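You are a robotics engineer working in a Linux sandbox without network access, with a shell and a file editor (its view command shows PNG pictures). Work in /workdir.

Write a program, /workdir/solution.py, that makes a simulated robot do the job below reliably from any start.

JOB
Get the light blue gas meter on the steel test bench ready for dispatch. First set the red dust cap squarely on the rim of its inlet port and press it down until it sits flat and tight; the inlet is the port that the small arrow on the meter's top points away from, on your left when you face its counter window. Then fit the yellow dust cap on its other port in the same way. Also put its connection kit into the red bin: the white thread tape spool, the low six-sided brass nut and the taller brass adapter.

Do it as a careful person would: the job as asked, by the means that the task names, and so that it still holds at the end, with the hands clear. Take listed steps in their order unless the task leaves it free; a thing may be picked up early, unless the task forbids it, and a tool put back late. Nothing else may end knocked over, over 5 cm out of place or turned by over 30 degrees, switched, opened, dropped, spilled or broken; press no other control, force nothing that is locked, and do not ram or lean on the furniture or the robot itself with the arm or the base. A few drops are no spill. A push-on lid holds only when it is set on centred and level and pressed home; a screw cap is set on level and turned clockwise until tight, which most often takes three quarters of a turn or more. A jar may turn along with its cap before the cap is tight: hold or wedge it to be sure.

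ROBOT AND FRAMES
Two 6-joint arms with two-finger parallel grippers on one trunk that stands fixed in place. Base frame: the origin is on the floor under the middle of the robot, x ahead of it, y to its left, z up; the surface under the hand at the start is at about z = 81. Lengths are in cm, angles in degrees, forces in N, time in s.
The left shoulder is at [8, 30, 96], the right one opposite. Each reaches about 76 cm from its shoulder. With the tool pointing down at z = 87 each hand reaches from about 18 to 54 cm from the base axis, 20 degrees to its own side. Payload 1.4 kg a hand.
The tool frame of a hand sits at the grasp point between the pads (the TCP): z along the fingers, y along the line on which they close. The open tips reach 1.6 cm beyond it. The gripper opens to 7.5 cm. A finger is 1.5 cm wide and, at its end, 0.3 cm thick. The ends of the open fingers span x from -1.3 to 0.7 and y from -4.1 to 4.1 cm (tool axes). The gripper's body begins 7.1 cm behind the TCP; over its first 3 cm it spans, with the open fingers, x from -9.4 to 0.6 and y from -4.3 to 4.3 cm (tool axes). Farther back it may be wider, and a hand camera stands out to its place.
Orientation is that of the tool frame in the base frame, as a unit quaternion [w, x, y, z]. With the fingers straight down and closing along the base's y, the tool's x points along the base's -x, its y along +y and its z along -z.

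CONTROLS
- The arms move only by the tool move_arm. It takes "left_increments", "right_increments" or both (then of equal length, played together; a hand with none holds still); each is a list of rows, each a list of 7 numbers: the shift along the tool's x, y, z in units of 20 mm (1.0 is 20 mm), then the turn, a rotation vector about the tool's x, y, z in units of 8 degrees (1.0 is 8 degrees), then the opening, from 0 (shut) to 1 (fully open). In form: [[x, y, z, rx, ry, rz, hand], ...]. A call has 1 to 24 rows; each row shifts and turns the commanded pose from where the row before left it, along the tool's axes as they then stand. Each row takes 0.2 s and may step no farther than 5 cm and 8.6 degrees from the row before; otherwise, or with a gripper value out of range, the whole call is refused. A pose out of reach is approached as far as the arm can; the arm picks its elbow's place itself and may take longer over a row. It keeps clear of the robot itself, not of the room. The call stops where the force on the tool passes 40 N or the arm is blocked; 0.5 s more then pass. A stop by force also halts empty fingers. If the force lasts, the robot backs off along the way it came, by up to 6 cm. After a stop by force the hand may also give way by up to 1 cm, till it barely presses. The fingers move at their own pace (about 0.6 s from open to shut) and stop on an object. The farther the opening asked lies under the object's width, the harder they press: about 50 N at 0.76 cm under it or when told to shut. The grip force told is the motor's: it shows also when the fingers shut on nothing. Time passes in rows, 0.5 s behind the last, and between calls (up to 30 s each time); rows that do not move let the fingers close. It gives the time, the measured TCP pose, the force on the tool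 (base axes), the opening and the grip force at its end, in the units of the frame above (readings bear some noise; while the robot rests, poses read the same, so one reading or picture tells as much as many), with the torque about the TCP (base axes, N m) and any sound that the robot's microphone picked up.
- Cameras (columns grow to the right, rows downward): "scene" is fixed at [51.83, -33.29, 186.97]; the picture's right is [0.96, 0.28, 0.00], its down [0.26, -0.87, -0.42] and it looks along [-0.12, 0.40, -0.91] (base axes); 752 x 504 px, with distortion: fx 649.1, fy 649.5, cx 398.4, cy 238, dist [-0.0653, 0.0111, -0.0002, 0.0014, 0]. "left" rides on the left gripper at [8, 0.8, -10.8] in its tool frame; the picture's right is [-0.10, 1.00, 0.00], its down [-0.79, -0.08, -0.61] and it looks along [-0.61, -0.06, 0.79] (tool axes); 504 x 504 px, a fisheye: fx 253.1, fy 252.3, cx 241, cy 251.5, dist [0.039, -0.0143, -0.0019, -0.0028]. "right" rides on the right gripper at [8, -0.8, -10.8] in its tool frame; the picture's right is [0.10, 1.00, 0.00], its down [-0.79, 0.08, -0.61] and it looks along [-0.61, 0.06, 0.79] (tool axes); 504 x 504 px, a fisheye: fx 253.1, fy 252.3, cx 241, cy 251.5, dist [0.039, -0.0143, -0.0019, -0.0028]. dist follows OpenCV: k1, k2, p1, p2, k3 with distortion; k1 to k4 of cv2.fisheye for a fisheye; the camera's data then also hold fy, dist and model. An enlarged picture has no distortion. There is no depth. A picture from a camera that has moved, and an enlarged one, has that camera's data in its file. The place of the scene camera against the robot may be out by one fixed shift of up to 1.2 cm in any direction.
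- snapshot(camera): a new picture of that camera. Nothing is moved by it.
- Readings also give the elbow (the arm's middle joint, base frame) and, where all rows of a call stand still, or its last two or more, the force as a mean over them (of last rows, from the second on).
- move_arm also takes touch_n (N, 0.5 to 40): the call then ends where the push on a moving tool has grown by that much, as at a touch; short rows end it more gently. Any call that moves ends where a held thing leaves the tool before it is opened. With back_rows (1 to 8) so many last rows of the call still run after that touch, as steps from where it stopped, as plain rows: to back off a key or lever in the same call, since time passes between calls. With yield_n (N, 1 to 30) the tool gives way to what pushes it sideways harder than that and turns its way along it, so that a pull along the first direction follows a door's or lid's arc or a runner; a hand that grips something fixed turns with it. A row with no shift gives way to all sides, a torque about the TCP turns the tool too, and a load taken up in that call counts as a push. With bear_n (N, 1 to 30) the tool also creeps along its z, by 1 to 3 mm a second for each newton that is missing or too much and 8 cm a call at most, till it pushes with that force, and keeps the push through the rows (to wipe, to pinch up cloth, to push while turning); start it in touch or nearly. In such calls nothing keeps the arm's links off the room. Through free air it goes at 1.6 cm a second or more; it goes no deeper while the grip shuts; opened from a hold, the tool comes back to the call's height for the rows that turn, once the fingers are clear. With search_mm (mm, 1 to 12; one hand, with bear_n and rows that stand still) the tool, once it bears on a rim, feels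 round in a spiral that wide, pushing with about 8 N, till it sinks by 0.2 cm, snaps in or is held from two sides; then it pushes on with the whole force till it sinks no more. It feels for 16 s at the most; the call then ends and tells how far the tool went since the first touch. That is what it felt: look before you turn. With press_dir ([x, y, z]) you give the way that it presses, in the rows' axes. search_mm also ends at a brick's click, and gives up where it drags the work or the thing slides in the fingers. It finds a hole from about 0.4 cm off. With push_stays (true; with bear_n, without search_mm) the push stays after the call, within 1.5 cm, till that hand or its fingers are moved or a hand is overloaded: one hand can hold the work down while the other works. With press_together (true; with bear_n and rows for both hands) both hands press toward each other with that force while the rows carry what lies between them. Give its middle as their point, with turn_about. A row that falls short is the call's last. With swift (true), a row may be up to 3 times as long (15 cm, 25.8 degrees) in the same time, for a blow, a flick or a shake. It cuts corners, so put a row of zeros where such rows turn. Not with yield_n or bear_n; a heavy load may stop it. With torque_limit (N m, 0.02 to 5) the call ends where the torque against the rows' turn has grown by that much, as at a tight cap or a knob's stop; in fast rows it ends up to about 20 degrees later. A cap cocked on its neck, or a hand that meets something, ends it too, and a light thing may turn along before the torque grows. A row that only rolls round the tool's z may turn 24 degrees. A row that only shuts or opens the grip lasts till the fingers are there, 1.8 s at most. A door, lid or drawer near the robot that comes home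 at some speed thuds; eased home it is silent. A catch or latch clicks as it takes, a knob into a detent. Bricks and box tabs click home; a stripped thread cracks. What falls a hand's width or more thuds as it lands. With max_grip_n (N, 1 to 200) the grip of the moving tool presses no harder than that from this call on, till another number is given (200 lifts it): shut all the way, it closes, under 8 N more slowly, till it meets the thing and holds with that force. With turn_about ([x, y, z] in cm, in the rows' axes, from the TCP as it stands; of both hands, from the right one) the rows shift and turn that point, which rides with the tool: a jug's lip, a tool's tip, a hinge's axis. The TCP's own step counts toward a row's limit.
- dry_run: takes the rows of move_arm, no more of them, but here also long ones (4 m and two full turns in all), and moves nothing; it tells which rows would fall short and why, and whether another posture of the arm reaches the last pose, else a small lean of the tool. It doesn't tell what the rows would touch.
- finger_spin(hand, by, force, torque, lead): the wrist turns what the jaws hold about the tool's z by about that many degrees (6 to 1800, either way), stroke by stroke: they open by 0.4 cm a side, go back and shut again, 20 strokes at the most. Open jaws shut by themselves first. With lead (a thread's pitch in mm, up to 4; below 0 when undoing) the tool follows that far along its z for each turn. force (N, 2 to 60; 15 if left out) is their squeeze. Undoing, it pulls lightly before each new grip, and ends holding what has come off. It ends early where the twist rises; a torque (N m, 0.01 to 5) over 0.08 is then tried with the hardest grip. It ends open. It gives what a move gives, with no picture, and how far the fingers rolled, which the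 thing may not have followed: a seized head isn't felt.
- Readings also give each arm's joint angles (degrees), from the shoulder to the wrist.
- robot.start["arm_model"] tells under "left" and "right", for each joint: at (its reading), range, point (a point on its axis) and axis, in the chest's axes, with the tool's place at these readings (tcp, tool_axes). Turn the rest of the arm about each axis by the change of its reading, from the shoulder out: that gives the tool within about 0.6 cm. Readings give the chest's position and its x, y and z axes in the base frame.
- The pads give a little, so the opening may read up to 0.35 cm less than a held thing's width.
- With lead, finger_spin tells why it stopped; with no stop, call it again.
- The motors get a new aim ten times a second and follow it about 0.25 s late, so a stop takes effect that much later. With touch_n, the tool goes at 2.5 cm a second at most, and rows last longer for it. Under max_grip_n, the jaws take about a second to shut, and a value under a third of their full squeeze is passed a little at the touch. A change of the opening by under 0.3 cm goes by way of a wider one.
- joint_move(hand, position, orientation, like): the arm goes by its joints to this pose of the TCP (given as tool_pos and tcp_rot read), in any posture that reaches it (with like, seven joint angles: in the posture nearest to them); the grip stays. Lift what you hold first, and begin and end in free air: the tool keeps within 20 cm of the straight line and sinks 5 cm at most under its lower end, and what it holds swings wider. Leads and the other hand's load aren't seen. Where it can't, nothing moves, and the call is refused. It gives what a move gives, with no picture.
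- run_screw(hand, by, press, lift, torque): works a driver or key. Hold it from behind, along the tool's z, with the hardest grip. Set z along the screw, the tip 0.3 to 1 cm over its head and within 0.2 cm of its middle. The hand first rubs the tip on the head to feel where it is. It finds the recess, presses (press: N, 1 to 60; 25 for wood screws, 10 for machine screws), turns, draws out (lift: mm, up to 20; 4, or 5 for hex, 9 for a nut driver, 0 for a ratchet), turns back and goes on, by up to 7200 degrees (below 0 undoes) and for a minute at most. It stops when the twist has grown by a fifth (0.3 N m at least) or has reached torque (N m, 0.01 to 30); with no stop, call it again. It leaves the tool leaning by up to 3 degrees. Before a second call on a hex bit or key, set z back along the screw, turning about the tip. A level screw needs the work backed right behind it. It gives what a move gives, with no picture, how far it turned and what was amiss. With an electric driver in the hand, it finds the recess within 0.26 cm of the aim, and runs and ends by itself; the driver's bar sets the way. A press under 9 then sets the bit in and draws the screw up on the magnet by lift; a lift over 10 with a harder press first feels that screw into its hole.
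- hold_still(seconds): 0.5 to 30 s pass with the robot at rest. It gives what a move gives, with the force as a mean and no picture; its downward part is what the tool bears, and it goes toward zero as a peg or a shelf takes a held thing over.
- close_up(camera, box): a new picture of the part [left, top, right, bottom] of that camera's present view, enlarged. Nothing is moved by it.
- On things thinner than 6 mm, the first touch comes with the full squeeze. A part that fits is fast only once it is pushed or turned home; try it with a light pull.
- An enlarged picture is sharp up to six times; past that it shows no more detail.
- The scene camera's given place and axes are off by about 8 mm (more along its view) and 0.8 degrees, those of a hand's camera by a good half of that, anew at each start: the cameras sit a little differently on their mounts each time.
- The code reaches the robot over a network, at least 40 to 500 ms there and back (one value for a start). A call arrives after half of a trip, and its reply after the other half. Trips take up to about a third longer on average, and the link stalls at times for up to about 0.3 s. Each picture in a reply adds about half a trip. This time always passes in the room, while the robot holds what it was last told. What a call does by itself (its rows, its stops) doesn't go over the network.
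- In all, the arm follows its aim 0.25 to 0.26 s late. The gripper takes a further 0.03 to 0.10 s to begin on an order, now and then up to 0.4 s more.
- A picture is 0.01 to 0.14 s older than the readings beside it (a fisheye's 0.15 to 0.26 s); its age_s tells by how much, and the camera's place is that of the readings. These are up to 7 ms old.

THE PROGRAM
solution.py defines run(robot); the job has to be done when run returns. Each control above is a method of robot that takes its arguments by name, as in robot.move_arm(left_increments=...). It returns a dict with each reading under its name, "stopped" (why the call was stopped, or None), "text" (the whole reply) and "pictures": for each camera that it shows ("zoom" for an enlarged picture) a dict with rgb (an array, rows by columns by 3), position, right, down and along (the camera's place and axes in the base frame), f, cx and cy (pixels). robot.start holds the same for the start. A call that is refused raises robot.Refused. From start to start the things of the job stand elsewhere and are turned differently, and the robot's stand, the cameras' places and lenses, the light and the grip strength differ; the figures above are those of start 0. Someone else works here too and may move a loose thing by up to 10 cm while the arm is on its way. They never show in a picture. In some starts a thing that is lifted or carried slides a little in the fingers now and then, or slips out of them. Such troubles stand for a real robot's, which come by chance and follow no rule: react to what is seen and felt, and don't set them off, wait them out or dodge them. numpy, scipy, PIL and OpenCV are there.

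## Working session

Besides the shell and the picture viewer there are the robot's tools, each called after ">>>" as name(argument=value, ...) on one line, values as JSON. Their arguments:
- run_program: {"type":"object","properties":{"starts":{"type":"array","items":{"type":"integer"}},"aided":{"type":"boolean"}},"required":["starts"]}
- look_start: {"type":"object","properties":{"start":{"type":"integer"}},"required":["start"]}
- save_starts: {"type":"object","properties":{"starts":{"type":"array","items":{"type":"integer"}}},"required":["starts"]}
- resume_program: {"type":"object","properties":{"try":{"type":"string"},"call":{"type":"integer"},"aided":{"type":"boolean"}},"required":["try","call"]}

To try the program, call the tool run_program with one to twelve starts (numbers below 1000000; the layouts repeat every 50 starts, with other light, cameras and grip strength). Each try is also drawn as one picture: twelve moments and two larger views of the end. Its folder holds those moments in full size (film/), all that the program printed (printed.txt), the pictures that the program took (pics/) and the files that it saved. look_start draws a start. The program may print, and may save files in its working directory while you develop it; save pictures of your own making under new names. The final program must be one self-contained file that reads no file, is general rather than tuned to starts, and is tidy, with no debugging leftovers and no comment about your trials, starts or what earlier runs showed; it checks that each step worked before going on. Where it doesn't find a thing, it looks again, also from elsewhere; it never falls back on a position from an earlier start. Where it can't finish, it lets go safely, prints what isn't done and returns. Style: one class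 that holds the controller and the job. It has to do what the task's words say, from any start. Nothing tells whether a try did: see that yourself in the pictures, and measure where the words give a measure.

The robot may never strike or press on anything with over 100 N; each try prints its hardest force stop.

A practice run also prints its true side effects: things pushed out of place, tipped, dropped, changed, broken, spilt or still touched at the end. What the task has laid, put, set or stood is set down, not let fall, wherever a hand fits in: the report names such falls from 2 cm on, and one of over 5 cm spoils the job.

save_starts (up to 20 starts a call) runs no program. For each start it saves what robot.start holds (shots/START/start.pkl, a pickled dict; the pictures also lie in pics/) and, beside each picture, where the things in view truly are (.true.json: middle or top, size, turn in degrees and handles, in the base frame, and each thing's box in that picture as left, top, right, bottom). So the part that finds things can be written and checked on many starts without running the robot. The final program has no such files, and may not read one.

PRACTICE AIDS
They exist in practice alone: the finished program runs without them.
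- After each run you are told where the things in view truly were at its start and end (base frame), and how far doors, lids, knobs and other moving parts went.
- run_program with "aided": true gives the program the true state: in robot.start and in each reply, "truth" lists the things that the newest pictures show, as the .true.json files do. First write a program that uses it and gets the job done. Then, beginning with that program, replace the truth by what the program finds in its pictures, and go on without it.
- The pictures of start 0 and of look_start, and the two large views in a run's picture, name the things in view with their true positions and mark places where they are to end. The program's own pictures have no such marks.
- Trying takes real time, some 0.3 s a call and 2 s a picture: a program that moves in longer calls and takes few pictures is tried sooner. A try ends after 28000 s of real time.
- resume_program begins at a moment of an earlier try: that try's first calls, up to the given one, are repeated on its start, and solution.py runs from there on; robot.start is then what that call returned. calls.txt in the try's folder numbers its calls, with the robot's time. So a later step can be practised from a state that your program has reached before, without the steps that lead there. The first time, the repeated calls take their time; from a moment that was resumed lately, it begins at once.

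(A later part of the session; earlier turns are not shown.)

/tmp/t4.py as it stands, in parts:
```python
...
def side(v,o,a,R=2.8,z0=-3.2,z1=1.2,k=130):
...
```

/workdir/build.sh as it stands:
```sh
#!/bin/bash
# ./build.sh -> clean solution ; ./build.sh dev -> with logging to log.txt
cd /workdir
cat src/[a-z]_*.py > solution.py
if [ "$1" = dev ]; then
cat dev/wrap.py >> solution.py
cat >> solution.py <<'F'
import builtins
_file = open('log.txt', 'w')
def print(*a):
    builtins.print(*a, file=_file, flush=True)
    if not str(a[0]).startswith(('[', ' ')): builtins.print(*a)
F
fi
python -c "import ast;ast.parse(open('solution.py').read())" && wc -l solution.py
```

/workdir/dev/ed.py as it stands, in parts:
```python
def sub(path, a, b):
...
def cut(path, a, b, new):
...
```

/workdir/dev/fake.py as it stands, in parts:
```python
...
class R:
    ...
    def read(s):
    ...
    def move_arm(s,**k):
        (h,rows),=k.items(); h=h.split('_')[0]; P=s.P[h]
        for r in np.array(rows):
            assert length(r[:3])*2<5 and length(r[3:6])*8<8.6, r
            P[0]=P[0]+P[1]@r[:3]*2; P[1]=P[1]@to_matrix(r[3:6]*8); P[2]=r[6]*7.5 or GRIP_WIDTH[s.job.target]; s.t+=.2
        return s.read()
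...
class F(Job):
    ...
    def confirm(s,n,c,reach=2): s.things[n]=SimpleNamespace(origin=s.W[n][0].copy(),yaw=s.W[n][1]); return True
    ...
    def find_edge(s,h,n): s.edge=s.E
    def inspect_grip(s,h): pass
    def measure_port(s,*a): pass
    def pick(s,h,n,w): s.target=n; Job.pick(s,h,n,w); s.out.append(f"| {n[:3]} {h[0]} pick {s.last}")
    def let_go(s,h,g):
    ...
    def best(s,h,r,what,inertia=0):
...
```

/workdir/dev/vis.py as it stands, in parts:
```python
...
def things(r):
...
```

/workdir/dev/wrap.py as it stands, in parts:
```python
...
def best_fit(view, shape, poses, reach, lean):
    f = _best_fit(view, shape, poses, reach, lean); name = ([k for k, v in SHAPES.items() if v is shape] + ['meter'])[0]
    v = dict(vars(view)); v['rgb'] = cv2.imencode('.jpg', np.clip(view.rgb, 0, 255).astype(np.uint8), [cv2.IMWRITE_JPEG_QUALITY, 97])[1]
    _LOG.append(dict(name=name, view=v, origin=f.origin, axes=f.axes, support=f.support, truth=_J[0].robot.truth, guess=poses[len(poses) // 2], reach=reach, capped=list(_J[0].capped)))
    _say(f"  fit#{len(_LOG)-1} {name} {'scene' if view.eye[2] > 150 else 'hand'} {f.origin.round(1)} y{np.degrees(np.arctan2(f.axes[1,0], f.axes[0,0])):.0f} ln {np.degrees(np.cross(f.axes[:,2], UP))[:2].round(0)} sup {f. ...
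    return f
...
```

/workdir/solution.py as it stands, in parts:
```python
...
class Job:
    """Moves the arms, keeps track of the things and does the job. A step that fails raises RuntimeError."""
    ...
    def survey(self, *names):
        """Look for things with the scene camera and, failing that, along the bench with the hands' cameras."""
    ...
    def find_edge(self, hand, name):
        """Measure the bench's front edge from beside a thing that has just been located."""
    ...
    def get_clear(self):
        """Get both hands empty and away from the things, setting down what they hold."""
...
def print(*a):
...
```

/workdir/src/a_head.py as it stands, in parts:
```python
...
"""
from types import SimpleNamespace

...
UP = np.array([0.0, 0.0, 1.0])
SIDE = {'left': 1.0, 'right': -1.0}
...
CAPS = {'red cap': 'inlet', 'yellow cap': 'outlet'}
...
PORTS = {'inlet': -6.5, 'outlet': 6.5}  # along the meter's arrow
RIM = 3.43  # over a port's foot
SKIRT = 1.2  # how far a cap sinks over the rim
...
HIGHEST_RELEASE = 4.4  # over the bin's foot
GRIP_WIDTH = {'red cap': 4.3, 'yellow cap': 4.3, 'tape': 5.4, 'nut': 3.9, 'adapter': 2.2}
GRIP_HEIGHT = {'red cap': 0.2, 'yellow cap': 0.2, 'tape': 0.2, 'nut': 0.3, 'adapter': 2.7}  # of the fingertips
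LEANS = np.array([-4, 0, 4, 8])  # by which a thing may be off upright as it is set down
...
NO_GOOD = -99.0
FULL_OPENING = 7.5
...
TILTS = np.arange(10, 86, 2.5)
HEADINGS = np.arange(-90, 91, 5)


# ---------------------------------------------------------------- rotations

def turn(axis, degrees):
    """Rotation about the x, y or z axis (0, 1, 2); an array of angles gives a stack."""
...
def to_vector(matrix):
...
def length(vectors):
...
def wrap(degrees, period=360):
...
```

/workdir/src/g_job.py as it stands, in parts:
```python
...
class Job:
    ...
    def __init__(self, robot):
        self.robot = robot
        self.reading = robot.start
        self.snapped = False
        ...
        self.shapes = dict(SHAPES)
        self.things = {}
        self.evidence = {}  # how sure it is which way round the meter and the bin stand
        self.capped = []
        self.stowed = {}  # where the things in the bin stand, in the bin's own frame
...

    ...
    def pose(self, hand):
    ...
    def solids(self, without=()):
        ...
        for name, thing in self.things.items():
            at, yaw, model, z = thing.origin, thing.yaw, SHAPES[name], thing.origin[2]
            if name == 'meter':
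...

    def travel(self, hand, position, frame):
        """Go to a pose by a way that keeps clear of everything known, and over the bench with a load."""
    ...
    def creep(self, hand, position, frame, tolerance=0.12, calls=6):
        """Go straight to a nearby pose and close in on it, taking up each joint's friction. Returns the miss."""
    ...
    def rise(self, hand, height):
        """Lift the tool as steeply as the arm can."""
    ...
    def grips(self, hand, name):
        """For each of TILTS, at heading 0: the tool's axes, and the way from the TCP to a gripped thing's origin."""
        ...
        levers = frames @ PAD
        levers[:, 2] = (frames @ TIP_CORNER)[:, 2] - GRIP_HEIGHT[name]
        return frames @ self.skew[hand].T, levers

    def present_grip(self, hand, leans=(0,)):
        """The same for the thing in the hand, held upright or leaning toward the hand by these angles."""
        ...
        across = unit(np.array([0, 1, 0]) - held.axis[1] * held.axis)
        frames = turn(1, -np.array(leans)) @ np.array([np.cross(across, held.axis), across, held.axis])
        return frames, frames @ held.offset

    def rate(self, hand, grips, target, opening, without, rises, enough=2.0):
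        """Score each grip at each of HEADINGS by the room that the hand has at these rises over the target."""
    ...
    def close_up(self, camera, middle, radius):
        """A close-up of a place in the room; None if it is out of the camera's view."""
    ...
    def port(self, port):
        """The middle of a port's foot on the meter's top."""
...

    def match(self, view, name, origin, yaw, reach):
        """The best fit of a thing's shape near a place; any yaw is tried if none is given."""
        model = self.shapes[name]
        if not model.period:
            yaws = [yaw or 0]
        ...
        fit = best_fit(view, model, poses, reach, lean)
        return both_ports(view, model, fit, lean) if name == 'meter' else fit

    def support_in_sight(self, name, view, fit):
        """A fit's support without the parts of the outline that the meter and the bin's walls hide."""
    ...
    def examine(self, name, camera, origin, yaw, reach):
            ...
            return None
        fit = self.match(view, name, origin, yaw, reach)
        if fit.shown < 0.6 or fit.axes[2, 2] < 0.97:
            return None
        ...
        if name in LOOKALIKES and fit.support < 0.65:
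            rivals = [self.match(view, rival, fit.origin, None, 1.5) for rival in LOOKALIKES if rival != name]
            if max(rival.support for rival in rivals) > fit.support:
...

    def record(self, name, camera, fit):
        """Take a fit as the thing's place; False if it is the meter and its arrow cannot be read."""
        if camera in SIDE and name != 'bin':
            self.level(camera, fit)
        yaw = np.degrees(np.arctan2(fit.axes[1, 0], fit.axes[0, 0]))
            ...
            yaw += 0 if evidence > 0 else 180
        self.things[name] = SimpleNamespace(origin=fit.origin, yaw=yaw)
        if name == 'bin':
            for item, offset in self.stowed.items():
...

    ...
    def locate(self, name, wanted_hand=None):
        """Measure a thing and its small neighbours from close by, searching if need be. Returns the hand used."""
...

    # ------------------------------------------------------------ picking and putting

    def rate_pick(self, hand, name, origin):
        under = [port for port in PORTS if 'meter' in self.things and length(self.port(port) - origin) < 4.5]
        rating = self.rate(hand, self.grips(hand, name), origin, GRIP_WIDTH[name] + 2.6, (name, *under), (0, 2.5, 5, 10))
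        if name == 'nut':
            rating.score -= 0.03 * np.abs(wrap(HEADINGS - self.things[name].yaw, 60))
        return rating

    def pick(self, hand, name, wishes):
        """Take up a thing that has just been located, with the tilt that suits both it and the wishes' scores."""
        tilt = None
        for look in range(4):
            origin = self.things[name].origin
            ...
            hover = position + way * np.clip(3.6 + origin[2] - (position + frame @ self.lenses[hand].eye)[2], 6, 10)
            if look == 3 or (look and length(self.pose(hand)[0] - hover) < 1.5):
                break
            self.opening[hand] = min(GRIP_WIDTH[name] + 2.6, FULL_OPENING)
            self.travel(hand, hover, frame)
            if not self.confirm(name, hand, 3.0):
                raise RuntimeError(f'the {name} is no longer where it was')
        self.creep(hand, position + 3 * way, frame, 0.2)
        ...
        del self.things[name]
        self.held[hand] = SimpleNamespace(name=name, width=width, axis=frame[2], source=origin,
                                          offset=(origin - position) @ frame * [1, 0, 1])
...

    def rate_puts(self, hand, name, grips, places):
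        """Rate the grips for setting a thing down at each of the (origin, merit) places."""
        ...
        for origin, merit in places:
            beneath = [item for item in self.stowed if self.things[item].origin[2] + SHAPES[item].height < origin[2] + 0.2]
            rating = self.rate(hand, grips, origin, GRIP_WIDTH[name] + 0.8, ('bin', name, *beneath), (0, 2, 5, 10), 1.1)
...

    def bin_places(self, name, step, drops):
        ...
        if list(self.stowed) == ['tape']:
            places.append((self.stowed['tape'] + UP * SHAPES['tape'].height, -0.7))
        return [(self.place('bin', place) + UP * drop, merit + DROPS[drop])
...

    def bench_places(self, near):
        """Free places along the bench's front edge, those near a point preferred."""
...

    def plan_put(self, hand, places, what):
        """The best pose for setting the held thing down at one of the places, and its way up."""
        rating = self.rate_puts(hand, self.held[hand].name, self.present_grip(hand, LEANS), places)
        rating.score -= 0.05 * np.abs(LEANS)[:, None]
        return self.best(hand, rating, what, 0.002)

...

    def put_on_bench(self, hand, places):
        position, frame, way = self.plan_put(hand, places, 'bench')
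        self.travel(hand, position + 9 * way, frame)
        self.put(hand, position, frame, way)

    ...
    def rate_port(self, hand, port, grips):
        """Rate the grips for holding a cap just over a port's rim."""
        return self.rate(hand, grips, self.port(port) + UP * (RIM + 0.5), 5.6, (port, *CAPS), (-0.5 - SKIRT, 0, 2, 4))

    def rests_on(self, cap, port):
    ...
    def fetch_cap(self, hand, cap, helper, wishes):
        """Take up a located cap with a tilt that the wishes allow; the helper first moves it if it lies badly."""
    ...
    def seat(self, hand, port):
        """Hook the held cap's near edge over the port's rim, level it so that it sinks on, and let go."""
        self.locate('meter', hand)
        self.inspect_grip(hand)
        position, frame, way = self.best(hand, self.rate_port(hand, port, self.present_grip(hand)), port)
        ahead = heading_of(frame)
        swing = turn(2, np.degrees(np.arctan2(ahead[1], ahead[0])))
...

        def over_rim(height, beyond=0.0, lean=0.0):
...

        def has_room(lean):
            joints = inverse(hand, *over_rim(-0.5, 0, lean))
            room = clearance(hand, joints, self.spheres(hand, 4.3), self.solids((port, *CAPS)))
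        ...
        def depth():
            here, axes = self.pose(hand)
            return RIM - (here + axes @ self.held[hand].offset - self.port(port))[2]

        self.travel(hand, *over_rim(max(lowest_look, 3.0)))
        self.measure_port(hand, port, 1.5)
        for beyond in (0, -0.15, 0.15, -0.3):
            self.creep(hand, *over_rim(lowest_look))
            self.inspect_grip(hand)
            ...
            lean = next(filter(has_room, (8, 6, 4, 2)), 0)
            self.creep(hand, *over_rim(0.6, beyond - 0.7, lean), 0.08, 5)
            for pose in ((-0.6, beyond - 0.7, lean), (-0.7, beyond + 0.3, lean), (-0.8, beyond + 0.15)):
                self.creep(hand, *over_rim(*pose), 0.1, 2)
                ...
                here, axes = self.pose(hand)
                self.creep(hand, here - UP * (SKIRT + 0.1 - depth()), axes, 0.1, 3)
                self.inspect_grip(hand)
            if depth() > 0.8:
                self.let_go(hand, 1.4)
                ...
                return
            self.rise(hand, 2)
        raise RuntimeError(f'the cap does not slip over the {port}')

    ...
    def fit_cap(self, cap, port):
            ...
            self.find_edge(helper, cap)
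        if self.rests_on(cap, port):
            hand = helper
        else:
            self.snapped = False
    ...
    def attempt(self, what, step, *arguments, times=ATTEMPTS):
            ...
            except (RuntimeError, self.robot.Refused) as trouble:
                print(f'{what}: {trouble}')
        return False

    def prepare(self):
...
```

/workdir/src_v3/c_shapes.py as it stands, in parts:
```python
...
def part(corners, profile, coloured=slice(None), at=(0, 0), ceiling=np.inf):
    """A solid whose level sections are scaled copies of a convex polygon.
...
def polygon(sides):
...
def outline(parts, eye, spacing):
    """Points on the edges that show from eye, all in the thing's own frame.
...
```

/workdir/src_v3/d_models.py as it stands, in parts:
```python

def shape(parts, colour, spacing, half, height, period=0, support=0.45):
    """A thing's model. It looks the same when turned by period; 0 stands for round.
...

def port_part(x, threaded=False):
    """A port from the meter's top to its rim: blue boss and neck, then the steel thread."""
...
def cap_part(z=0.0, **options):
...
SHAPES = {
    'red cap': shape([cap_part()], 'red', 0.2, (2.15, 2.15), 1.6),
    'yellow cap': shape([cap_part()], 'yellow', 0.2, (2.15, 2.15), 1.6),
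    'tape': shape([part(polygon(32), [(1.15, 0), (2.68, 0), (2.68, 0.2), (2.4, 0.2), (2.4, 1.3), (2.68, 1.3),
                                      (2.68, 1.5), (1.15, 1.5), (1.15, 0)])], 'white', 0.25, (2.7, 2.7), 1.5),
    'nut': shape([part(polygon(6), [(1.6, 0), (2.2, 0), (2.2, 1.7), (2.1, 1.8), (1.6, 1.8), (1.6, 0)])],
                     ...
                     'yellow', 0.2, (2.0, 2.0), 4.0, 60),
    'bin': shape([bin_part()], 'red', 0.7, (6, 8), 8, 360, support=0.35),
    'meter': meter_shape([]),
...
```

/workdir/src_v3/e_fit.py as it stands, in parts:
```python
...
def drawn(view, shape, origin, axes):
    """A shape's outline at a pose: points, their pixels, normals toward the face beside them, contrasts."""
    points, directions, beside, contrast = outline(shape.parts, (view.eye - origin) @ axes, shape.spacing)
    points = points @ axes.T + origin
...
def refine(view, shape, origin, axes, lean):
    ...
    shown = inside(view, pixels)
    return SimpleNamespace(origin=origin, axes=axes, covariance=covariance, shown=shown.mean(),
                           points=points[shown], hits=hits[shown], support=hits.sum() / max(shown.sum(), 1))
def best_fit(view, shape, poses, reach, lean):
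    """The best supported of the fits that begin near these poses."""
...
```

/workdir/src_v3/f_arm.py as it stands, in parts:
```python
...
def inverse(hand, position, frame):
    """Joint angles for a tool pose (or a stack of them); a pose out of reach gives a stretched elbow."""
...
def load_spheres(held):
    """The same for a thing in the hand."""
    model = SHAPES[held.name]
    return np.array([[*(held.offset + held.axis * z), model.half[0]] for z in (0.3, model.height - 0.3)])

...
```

```bash
cd /workdir && python - <<'E'
exec(open('/workdir/dev/ed.py').read())
D='/workdir/src/d_models.py'; C='/workdir/src/c_shapes.py'; F='/workdir/src/e_fit.py'; A='/workdir/src/f_arm.py'
cut(H,'GRIP_WIDTH =','LEANS =','')
cut(D,'def shape(','def port_part','''def shape(parts, colour, spacing, half, height, period=0, support=0.45, grip=None):
    """A thing's model. It looks the same when turned by period; 0 stands for round.

    Support is the share of its outline that must lie on edges of a picture for it to count as seen.
    Rotation and shift lead from its resting frame to its parts.
    """
    return SimpleNamespace(parts=parts, colour=colour, spacing=spacing, half=half, height=height, period=period,
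                           support=support, grip=grip, rotation=np.eye(3), shift=np.zeros(3))


def upside_down(model, grip):
    return SimpleNamespace(**vars(model) | dict(grip=grip, rotation=turn(0, 180), shift=UP * model.height))


def on_side(model, radius):
    """The model lying on a side that is a radius from its axis."""
    half = max(model.half[0], model.height / 2)
    return SimpleNamespace(**vars(model) | dict(
        half=(half + 0.3,) * 2, height=2 * radius, period=360, grip=Grip(2 * half, radius - 1.2, 90),
        rotation=turn(0, 90), shift=np.array([0, model.height / 2, radius])))


''')
cut(D,"    'red cap': shape(","    'bin': shape(",'''    'red cap': shape([cap_part()], 'red', 0.2, (2.15, 2.15), 1.6, grip=Grip(4.3, 0.2, 0)),
    'yellow cap': shape([cap_part()], 'yellow', 0.2, (2.15, 2.15), 1.6, grip=Grip(4.3, 0.2, 0)),
    'tape': shape([part(polygon(32), [(1.15, 0), (2.68, 0), (2.68, 0.2), (2.4, 0.2), (2.4, 1.3), (2.68, 1.3),
                                      (2.68, 1.5), (1.15, 1.5), (1.15, 0)])],
                  'white', 0.25, (2.7, 2.7), 1.5, grip=Grip(5.4, 0.2, 0)),
    'nut': shape([part(polygon(6), [(1.6, 0), (2.2, 0), (2.2, 1.7), (2.1, 1.8), (1.6, 1.8), (1.6, 0)])],
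                 'yellow', 0.2, (2.2, 2.2), 1.8, 60, grip=Grip(3.9, 0.3, 60)),
    'adapter': shape([part(polygon(16), [(0, 0), (1.48, 0), (1.48, 1.58), (0, 1.58)]),
                      part(polygon(6), [(0, 1.58), (2.0, 1.58), (2.0, 2.33), (1.8, 2.48), (0, 2.48)]),
                      part(polygon(16), [(0, 2.48), (1.03, 2.48), (1.03, 4.0), (0.8, 4.0), (0.8, 2.48)])],
                     'yellow', 0.2, (2.0, 2.0), 4.0, 60, grip=Grip(2.2, 2.7, 0)),
''')
open(D,'a').write('''UPSET_SHAPES = {  # the other ways in which a thing may come to rest
    **{cap: [upside_down(SHAPES[cap], SHAPES[cap].grip), on_side(SHAPES[cap], 2.15)] for cap in CAPS},
    'tape': [on_side(SHAPES['tape'], 2.7)],
    'nut': [on_side(SHAPES['nut'], 1.9)],
    'adapter': [upside_down(SHAPES['adapter'], Grip(3.0, 2.7, 0)), on_side(SHAPES['adapter'], 1.73)],
}
''')
sub(H,'from types import','from collections import namedtuple\nfrom types import')
sub(H,"HEADINGS = np.arange(-90, 91, 5)\n","HEADINGS = np.arange(-90, 91, 5)\n\nGrip = namedtuple('Grip', 'width height period')  # height of the fingertips; the headings that meet flat faces\n")
sub(F,'''    points, directions, beside, contrast = outline(''','''    origin, axes = origin + axes @ shape.shift, axes @ shape.rotation
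    points, directions, beside, contrast = outline(''')
sub(F,'''SimpleNamespace(origin=origin, axes=axes, covariance''','''SimpleNamespace(shape=shape, origin=origin, axes=axes, covariance''')
sub(A,'''    model = SHAPES[held.name]
    return np.array([[*(held.offset + held.axis * z), model.half[0]] for z in (0.3, model.height - 0.3)])''','''    return np.array([[*(held.offset + held.axis * z), held.shape.half[0]] for z in (0.3, held.shape.height - 0.3)])''')
s=open(G).read()
s=s.replace('GRIP_HEIGHT[name]','self.shapes[name].grip.height').replace('GRIP_WIDTH[name]','self.shapes[name].grip.width')
s=s.replace('SHAPES[name]','self.shapes[name]').replace('SHAPES[item]','self.shapes[item]').replace("SHAPES['tape']","self.shapes['tape']").replace('SHAPES[held.name]','held.shape')
open(G,'w').write(s)
sub(G,"        self.things = {}\n","        self.things = {}\n        self.upset = set()  # things that may not stand the right way up\n")
sub(G,'''        frames = turn(1, -np.array(leans)) @ np.array([np.cross(across, held.axis), across, held.axis])
        return frames, frames @ held.offset
''','''        swings = turn(1, -np.array(leans))
        frames = swings @ np.array([np.cross(across, held.axis), across, held.axis])
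        dips = held.shape.half[0] * np.abs(swings[:, 2, 0]) + held.shape.height * np.maximum(-swings[:, 2, 2], 0)
        return frames, frames @ held.offset - np.outer(dips, UP)
''')
sub(G,'''    def match(self, view, name, origin, yaw, reach):
        """The best fit of a thing's shape near a place; any yaw is tried if none is given."""
        model = self.shapes[name]
''','''    def match(self, view, model, origin, yaw, reach):
        """The best fit of a shape near a place; any yaw is tried if none is given."""
''')
sub(G,"if name == 'meter' else fit\n\n    def support_in","if model is self.shapes['meter'] else fit\n\n    def support_in")
sub(G,'''        fit = self.match(view, name, origin, yaw, reach)
''','''        models = [SHAPES[name], *UPSET_SHAPES[name]] if name in self.upset else [model]
        fit = max((self.match(view, model, origin, yaw, reach) for model in models), key=lambda fit: fit.support)
''')
sub(G,"[self.match(view, rival, fit.origin","[self.match(view, self.shapes[rival], fit.origin")
sub(G,'''        if camera in SIDE and name != 'bin':
''','''        if camera in SIDE and name != 'bin' and abs(fit.shape.rotation[2, 2]) > 0.5:
''')
sub(G,'''        self.things[name] = SimpleNamespace(origin=fit.origin, yaw=yaw)
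''','''        self.things[name], self.shapes[name] = SimpleNamespace(origin=fit.origin, yaw=yaw), fit.shape
''')
cut(G,'    def rate_pick(','    def pick(','''    def rate_pick(self, hand, name, origin):
        grip = self.shapes[name].grip
        under = [port for port in PORTS if 'meter' in self.things and length(self.port(port) - origin) < 4.5]
        rating = self.rate(hand, self.grips(hand, name), origin, grip.width + 2.6, (name, *under), (0, 2.5, 5, 10))
        if grip.period:
            rating.score -= 0.04 * np.abs(wrap(HEADINGS - self.things[name].yaw, grip.period))
        return rating

''')
sub(G,"        tilt = None\n","        model, tilt = self.shapes[name], None\n")
sub(G,'''            if look == 3 or (look and length(self.pose(hand)[0] - hover) < 1.5):
                break
            self.opening[hand] = min(self.shapes[name].grip.width + 2.6, FULL_OPENING)
            self.travel(hand, hover, frame)
            if not self.confirm(name, hand, 3.0):
''','''            here, axes = self.pose(hand)
            if look == 3 or (look and length(here - hover) < 1.5 and length(to_vector(frame.T @ axes)) < 3):
                break
            self.opening[hand] = min(model.grip.width + 2.6, FULL_OPENING)
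            self.travel(hand, hover, frame)
            if not self.confirm(name, hand, 3.0) or self.shapes[name] is not model:
''')
sub(G,"if not self.shapes[name].grip.width - 0.7 < width < 2 * self.shapes[name].half[0] + 0.3:","if not min(model.grip.width, model.height) - 0.7 < width < 2 * model.half[0] + 0.3:")
sub(G,"SimpleNamespace(name=name, width=width,","SimpleNamespace(name=name, shape=model, width=width,")
sub(G,'''    def plan_put(self, hand, places, what):
        """The best pose for setting the held thing down at one of the places, and its way up."""
        rating = self.rate_puts(hand, self.held[hand].name, self.present_grip(hand, LEANS), places)
''','''    def plan_put(self, hand, places, what, lean=0):
        """The best pose for setting the held thing down at one of the places, and its way up."""
        rating = self.rate_puts(hand, self.held[hand].name, self.present_grip(hand, lean + LEANS), places)
''')
sub(G,'''    def put_on_bench(self, hand, places):
        position, frame, way = self.plan_put(hand, places, 'bench')
''','''    def put_on_bench(self, hand, places, lean=0):
        position, frame, way = self.plan_put(hand, places, 'bench', lean)
''')
sub(G,'''    def measure_port(''','''    def turn_over(self, hand, cap):
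        """Tip a cap that lies on its back or stands on its edge so far that it drops onto another side."""
        on_back = self.shapes[cap].rotation[2, 2] < -0.5
        self.fetch_cap(hand, cap, hand, np.where(TILTS > 72, TILTS / 8 - 8.6, NO_GOOD) if on_back else 0 * TILTS + 2)
        self.put_on_bench(hand, self.bench_places(self.held[hand].source), -128 if on_back else -45)
        raise RuntimeError(f'the {cap} did not lie the right way up')

    def measure_port(''')
sub(G,'''        if self.rests_on(cap, port):
            hand = helper
''','''        if self.shapes[cap] is not SHAPES[cap]:
            self.turn_over(helper, cap)
        if self.rests_on(cap, port):
            hand = helper
''')
sub(G,'''                print(f'{what}: {trouble}')
''','''                print(f'{what}: {trouble}')
                self.upset |= {what} & UPSET_SHAPES.keys()
''')
# seat
cut(G,'    def inspect_grip(','    # ------------------------------------------------------------ picking','''    def inspect_grip(self, hand, needed=True):
        """See how the held cap sits between the fingers."""
        held = self.held[hand]
        position, frame = self.pose(hand)
        origin = position + frame @ held.offset
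        upright = frame @ self.present_grip(hand)[0][0].T
        view = self.close_up(hand, origin + upright[:, 2] * 0.8, 3.6)
        poses = [(view.eye + (origin - view.eye) * r, upright @ turn(1, pivot))
                 for r in (0.94, 0.97, 1, 1.03, 1.06) for pivot in (0, -6, 6, -14, 14, -25, 25, -40, 40)]
        fit = best_fit(view, held.shape, poses, 1.2, lean=5)
        if fit.support > 0.4:
            told = view.axes @ self.lenses[hand].axes.T @ self.skew[hand].T
            held.offset, held.axis = (fit.origin - view.pivot) @ told, fit.axes[:, 2] @ told
        elif needed:
            raise RuntimeError(f'the {held.name} does not sit properly in the fingers')

''')
sub(G,'''axes, 0.1, 3)
                self.inspect_grip(hand)
''','''axes, 0.1, 3)
                self.inspect_grip(hand, needed=False)
''')
sub(G,"over_rim(-0.5, 0, lean))","over_rim(-0.8, 0, lean))")
sub(G,"over_rim(0.6, beyond - 0.7, lean), 0.08, 5)","over_rim(0.3, beyond - 0.7, lean), 0.08, 5)")
sub(G,"((-0.6, beyond - 0.7, lean), (-0.7, beyond + 0.3, lean), (-0.8, beyond + 0.15))","((-0.9, beyond - 0.7, lean), (-1.0, beyond + 0.3, lean), (-0.8, beyond + 0.15))")
sub(G,'''            self.rise(hand, 2)
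        raise''','''            self.creep(hand, *over_rim(0.6), calls=2)
        raise''')
sub(G,'''        """Rate the grips for holding a cap just over a port's rim."""
        return self.rate(hand, grips, self.port(port) + UP * (RIM + 0.5), 5.6, (port, *CAPS), (-0.5 - SKIRT, 0, 2, 4))
''','''        """Rate the grips for holding a cap just over a port's rim, with some reach to spare."""
        rating = self.rate(hand, grips, self.port(port) + UP * (RIM + 0.5), 5.6, (port, *CAPS), (-0.5 - SKIRT, 0, 2, 4))
        rating.score -= 0.06 * np.maximum(50 - inverse(hand, rating.positions, rating.frames)[..., 2], 0)
        return rating
''')
sub(G,'''        self.locate('meter', hand)
        self.inspect_grip(hand)
        position, frame, way = self.best(hand, self.rate_port(hand, port, self.present_grip(hand)), port)
        ahead''','''        self.locate('meter', hand)
        self.inspect_grip(hand)
        position, frame, way = self.best(hand, self.rate_port(hand, port, self.present_grip(hand)), port)
        ahead''')
sub(W,"name = ([k for k, v in SHAPES.items() if v is shape] + ['meter'])[0]","name = ([k for k, v in SHAPES.items() if v.parts is shape.parts] + ['meter'])[0]; rest = {1: '', -1: ' UPSIDE', 0: ' SIDE'}[round(shape.rotation[2, 2])]")
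sub(W,"{name} {'scene'","{name}{rest} {'scene'")
sub(W,"_LOG.append(dict(name=name, view=v,","_LOG.append(dict(name=name, rest=rest, view=v,")
sub('/workdir/dev/fake.py',"GRIP_WIDTH[s.job.target]","s.job.shapes[s.job.target].grip.width")
sub('/workdir/dev/fake.py',"def inspect_grip(s,h)","def inspect_grip(s,h,needed=True)")
E
./build.sh dev; (OMP_NUM_THREADS=1 python dev/fake.py 0 9 10 13 15 > /tmp/f0.txt 2>&1 &) ; OMP_NUM_THREADS=1 python dev/fake.py 0 2 6 17 19; sleep 8; cat /tmp/f0.txt
```

```text
1554 solution.py
The meter is capped and its kit is in the bin.
2 17s | red r pick t83h-45=0.4 put t82h45=0.9 | yel r pick t57h-5=2.0 put t57h30=2.0 | tap l pick t35h-30=1.5 put t35h-5=0.9 [ 1.5 -1.5  0. ] | nut l pick t32h-5=2.0 put t32h-5=0.4 [ 1.5 -1.5  1.5] | ada l pick t32h20=2.0 put t32h-0=0.4 [-1.5  3.   1.4]
The meter is capped and its kit is in the bin.
6 17s | red r pick t10h35=2.0 put t10h35=2.2 | red r pick t65h15=1.9 put t65h20=1.9 | yel r pick t52h-5=2.0 put t52h30=2.0 | tap l pick t35h-10=2.0 put t35h5=1.0 [-1.5 -1.5 -0. ] | nut l pick t30h-0=2.0 put t30h-0=0.4 [-1.5 -1.5  1.5] | ada l pick t30h25=2.0 put t30h-5=0.5 [1.5 3.  1.4]
The meter is capped and its kit is in the bin.
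17 18s | red r pick t43h50=1.9 put t42h25=2.0 | yel r pick t70h-5=2.0 put t70h0=1.9 | tap l pick t35h-5=1.7 put t35h-5=0.9 [ 1.5 -1.5 -0. ] | nut l pick t35h-30=1.8 put t35h-10=0.4 [ 1.5 -1.5  1.5] | ada l pick t25h15=2.0 put t25h10=0.6 [-1.5  3.   0.7]
The meter is capped and its kit is in the bin.
19 16s | red r pick t45h55=1.9 put t45h30=1.8 | yel r pick t83h-30=1.3 put t82h-10=1.7 | tap l pick t32h15=2.0 put t32h-0=0.9 [ 1.5 -1.5  0. ] | nut l pick t40h-30=0.7 put t40h-0=0.4 [ 1.5 -1.5  1.5] | ada l pick t32h35=2.0 put t32h-0=0.4 [-1.5  3.   1.4]
The meter is capped and its kit is in the bin.
9 17s | red r pick t10h35=2.0 put t10h-10=2.2 | red l pick t57h5=1.8 put t58h-25=2.0 | yel r pick t52h-5=2.0 put t52h30=2.0 | tap l pick t38h-45=0.8 put t37h-0=0.8 [-1.5 -1.5 -0. ] | nut l pick t30h-5=1.9 put t30h-0=0.4 [-1.5 -1.5  1.5] | ada l pick t30h25=2.0 put t30h-5=0.5 [1.5 3.  0.7]
The meter is capped and its kit is in the bin.
10 18s | red r pick t20h60=1.9 put t20h60=2.2 | red r pick t72h15=1.9 put t72h5=1.7 | yel r pick t63h-5=2.0 put t62h15=2.0 | tap l pick t35h10=1.2 put t35h5=0.9 [-1.5 -1.5 -0. ] | nut l pick t40h-0=0.5 put t40h-5=0.4 [-1.5 -1.5  1.5] | ada l pick t32h-0=2.0 put t32h-0=0.3 [1.5 3.  0.7]
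The meter is capped and its kit is in the bin.
13 18s | red r pick t10h35=2.0 put t10h35=2.1 | red r pick t68h5=1.9 put t67h30=2.0 | yel r pick t52h5=2.0 put t52h35=2.0 | tap l pick t35h-30=1.2 put t35h-5=0.9 [ 1.5 -1.5 -0. ] | nut l pick t32h25=1.9 put t32h-5=0.4 [ 1.5 -1.5  1.5] | ada l pick t25h25=2.0 put t25h10=0.6 [-1.5  3.   0. ]
The meter is capped and its kit is in the bin.
15 19s | red r pick t10h35=2.0 put t10h35=2.2 | red r pick t72h15=1.8 put t72h65=1.8 | yel r pick t43h-5=2.0 put t42h35=2.0 | tap l pick t32h-10=2.0 put t32h-0=0.9 [ 1.5 -1.5 -0. ] | nut l pick t32h-45=1.9 put t32h-5=0.4 [ 1.5 -1.5  1.5] | ada l pick t23h25=2.0 put t22h10=0.7 [-1.5  3.  -0. ]
```

```bash
cd /workdir && cat > dev/exp_upset.py <<'E'

_prepare = Job.prepare
def _upsetting(self):
    _prepare(self)
    self.locate('meter', 'right')
    for name, lean, least in UPSETS:
        try:
            hand = self.locate(name)
            if self.edge is None: self.find_edge(hand, name)
            if name in CAPS: self.fetch_cap(hand, name, hand, np.where(TILTS > least, TILTS / 8 - 8.6 if least > 70 else 2, NO_GOOD))
            else: self.pick(hand, name, np.where(TILTS > least, 2.0, NO_GOOD))
            self.put_on_bench(hand, self.bench_places(self.held[hand].source), lean)
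        except RuntimeError as e:
            print('upsetting', name, e); self.get_clear()
        self.upset.add(name)
    print('--- upset')
    self.survey(*[u[0] for u in UPSETS])
Job.prepare = _upsetting
UPSETS = [('red cap', -128, 72), ('yellow cap', -92, 52), ('adapter', -92, 50), ('nut', -92, 48)]
E
./build.sh dev && cat dev/exp_upset.py >> solution.py
```

```text
1554 solution.py
```

>>> run_program(starts=[0,7], aided=true)

```text
start 0: the program ran to its end; ended at 1283 s after 494 calls; force stops 0; side effects: meter cap out is still touched; picture: runs/026_start0/film.png
truly, at the start (base frame, cm): gas meter middle [52.0, -7.0, 95.0], turned 16.0 degrees; thread tape middle [45.1, 13.1, 81.7], turned 47.0 degrees; flat-cell bin middle [59.0, 16.0, 85.0], turned 0.0 degrees; union nut middle [42.2, 30.9, 81.9], turned -73.0 degrees; brass adapter middle [52.3, 34.0, 83.0], turned -51.0 degrees; dust cap middle [46.0, -32.0, 81.8], turned -90.0 degrees; dust cap middle [48.0, -26.0, 81.8], turned -90.0 degrees; clamp button middle [39.6, 42.5, 76.7], slid to -0.0 (shut 0.0, open 0.4); jack knob middle [69.5, -23.0, 85.2], turned to 1079.3 degrees (shut 0.0, open 1080.0); flow nozzle middle [69.5, 27.0, 83.1], turned -90.0 degrees; left flap latch middle [41.4, 36.8, 58.4], slid to 0.0 (shut 0.0, open 2.0); flow nozzle middle [69.0, 20.0, 83.1], turned -70.0 degrees; worn gasket middle [68.5, 10.0, 81.1], turned -90.0 degrees; gasket middle [70.0, -10.0, 81.1], turned -90.0 degrees; jack plate middle [82.0, -23.0, 89.7], slid to 2.4 (shut 0.0, open 2.4); clamp ram middle [79.0, 46.5, 94.5], slid to 0.0 (shut -0.1, open 3.4)
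truly, at the end (base frame, cm): gas meter middle [52.0, -7.0, 95.0], turned 16.0 degrees; thread tape middle [60.6, 14.5, 82.1], turned 63.0 degrees; flat-cell bin middle [58.9, 16.1, 85.0], turned 1.0 degrees; union nut middle [60.8, 14.3, 83.8], turned -99.0 degrees; brass adapter middle [55.1, 18.7, 83.4], turned -175.0 degrees; dust cap middle [23.5, -47.0, 98.5], turned 137.0 degrees; clamp button middle [39.6, 42.5, 76.7], slid to -0.0 (shut 0.0, open 0.4)
truly, parts that move: clamp button slides from 0 (shut) to 4 (open) mm: -0 at the start, -0 to -0 on the way, -0 at the end; jack knob turns from 0 (shut) to 1080 (open) degrees: 1079.3 at the start, 1079.3 to 1079.3 on the way, 1079.3 at the end; left flap latch slides from 0 (shut) to 20 (open) mm: 0 at the start, 0 to 0 on the way, 0 at the end; jack plate slides from 0 (shut) to 24 (open) mm: 24 at the start, 24 to 24 on the way, 24 at the end; clamp ram slides from -1 (shut) to 34 (open) mm: 0 at the start, 0 to 0 on the way, 0 at the end; jack link turns from -10 (shut) to 1 (open) degrees: -0 at the start, -0 to -0 on the way, -0 at the end; jack link turns from -10 (shut) to 1 (open) degrees: -0 at the start, -0 to -0 on the way, -0 at the end; pipe sealing head slides from 0 (shut) to 9 (open) mm: 3.3 at the start, 3.3 to 3.3 on the way, 3.3 at the end
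upsetting nut something is in the way of the nut
--- upset
red cap: there is no room for the hand at the red cap
red cap: the red cap did not lie the right way up
red cap: the red cap is no longer where it was
red cap: the red cap is no longer where it was
yellow cap: the fingers missed the yellow cap
yellow cap: the fingers missed the yellow cap
yellow cap: the fingers missed the yellow cap
yellow cap: the fingers missed the yellow cap
yellow cap: the fingers missed the yellow cap
meter: the arm did not arrive
adapter: the adapter is no longer where it was
Not done: the yellow cap is not on the outlet

start 7: the program ran to its end; ended at 1395 s after 472 calls; force stops 0; side effects: none; picture: runs/026_start7/film.png
truly, at the start (base frame, cm): gas meter middle [58.5, -10.5, 95.0], turned -90.0 degrees; thread tape middle [50.9, 9.4, 81.7], turned 60.0 degrees; flat-cell bin middle [63.4, 10.7, 85.0], turned 3.0 degrees; union nut middle [62.4, 28.2, 81.9], turned -163.0 degrees; brass adapter middle [64.1, 42.6, 83.0], turned -40.0 degrees; dust cap middle [51.0, -32.0, 81.8], turned -90.0 degrees; dust cap middle [53.0, -26.0, 81.8], turned -90.0 degrees; clamp button middle [44.6, 42.5, 76.7], slid to -0.0 (shut 0.0, open 0.4); left flap latch middle [46.4, 36.8, 58.4], slid to 0.0 (shut 0.0, open 2.0); flow nozzle middle [74.5, 25.5, 83.1], turned -90.0 degrees; jack knob middle [74.5, -23.0, 85.2], turned to 1079.3 degrees (shut 0.0, open 1080.0); flow nozzle middle [74.0, 18.5, 83.1], turned -70.0 degrees; blanking cap middle [75.0, -42.0, 81.3], turned -90.0 degrees; gasket middle [75.0, -11.5, 81.1], turned -90.0 degrees; worn gasket middle [73.5, 8.5, 81.1], turned -90.0 degrees; pipe clamp middle [74.9, -51.2, 81.7], turned 110.0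 degrees
truly, at the end (base frame, cm): gas meter middle [58.5, -10.5, 95.0], turned -90.0 degrees; thread tape middle [65.6, 8.7, 82.1], turned 84.0 degrees; flat-cell bin middle [63.4, 10.7, 85.0], turned 3.0 degrees; union nut middle [54.4, 35.5, 82.9], turned -174.0 degrees; brass adapter middle [65.6, 8.4, 84.6], turned -165.0 degrees; clamp button middle [44.6, 42.5, 76.7], slid to -0.0 (shut 0.0, open 0.4); dust cap middle [49.9, -39.1, 81.8], turned -90.0 degrees; dust cap middle [50.4, -28.3, 83.2], turned 177.0 degrees
truly, parts that move: clamp button slides from 0 (shut) to 4 (open) mm: -0 at the start, -0 to -0 on the way, -0 at the end; left flap latch slides from 0 (shut) to 20 (open) mm: 0 at the start, 0 to 0 on the way, 0 at the end; jack knob turns from 0 (shut) to 1080 (open) degrees: 1079.3 at the start, 1079.3 to 1079.3 on the way, 1079.3 at the end; pipe sealing head slides from 0 (shut) to 9 (open) mm: 3.3 at the start, 3.3 to 3.3 on the way, 3.3 at the end; pick-up head turns from 0 (shut) to 50 (open) degrees: 0 at the start, 0 to 0 on the way, 0 at the end; jack plate slides from 0 (shut) to 24 (open) mm: 24 at the start, 24 to 24 on the way, 24 at the end; jack link turns from -10 (shut) to 1 (open) degrees: -0 at the start, -0 to -0 on the way, -0 at the end; jack link turns from -10 (shut) to 1 (open) degrees: -0 at the start, -0 to -0 on the way, -0 at the end
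upsetting red cap the red cap is no longer where it was
--- upset
red cap: the red cap is no longer where it was
red cap: the red cap is no longer where it was
red cap: the red cap is no longer where it was
red cap: the red cap is no longer where it was
red cap: the red cap is no longer where it was
nut: the fingers missed the nut
nut: the fingers missed the nut
nut: the nut is no longer where it was
nut: the nut is no longer where it was
nut: the fingers missed the nut
adapter: the adapter is no longer where it was
Not done: the red cap is not on the inlet; the yellow cap is not on the outlet; the nut is not in the bin
```

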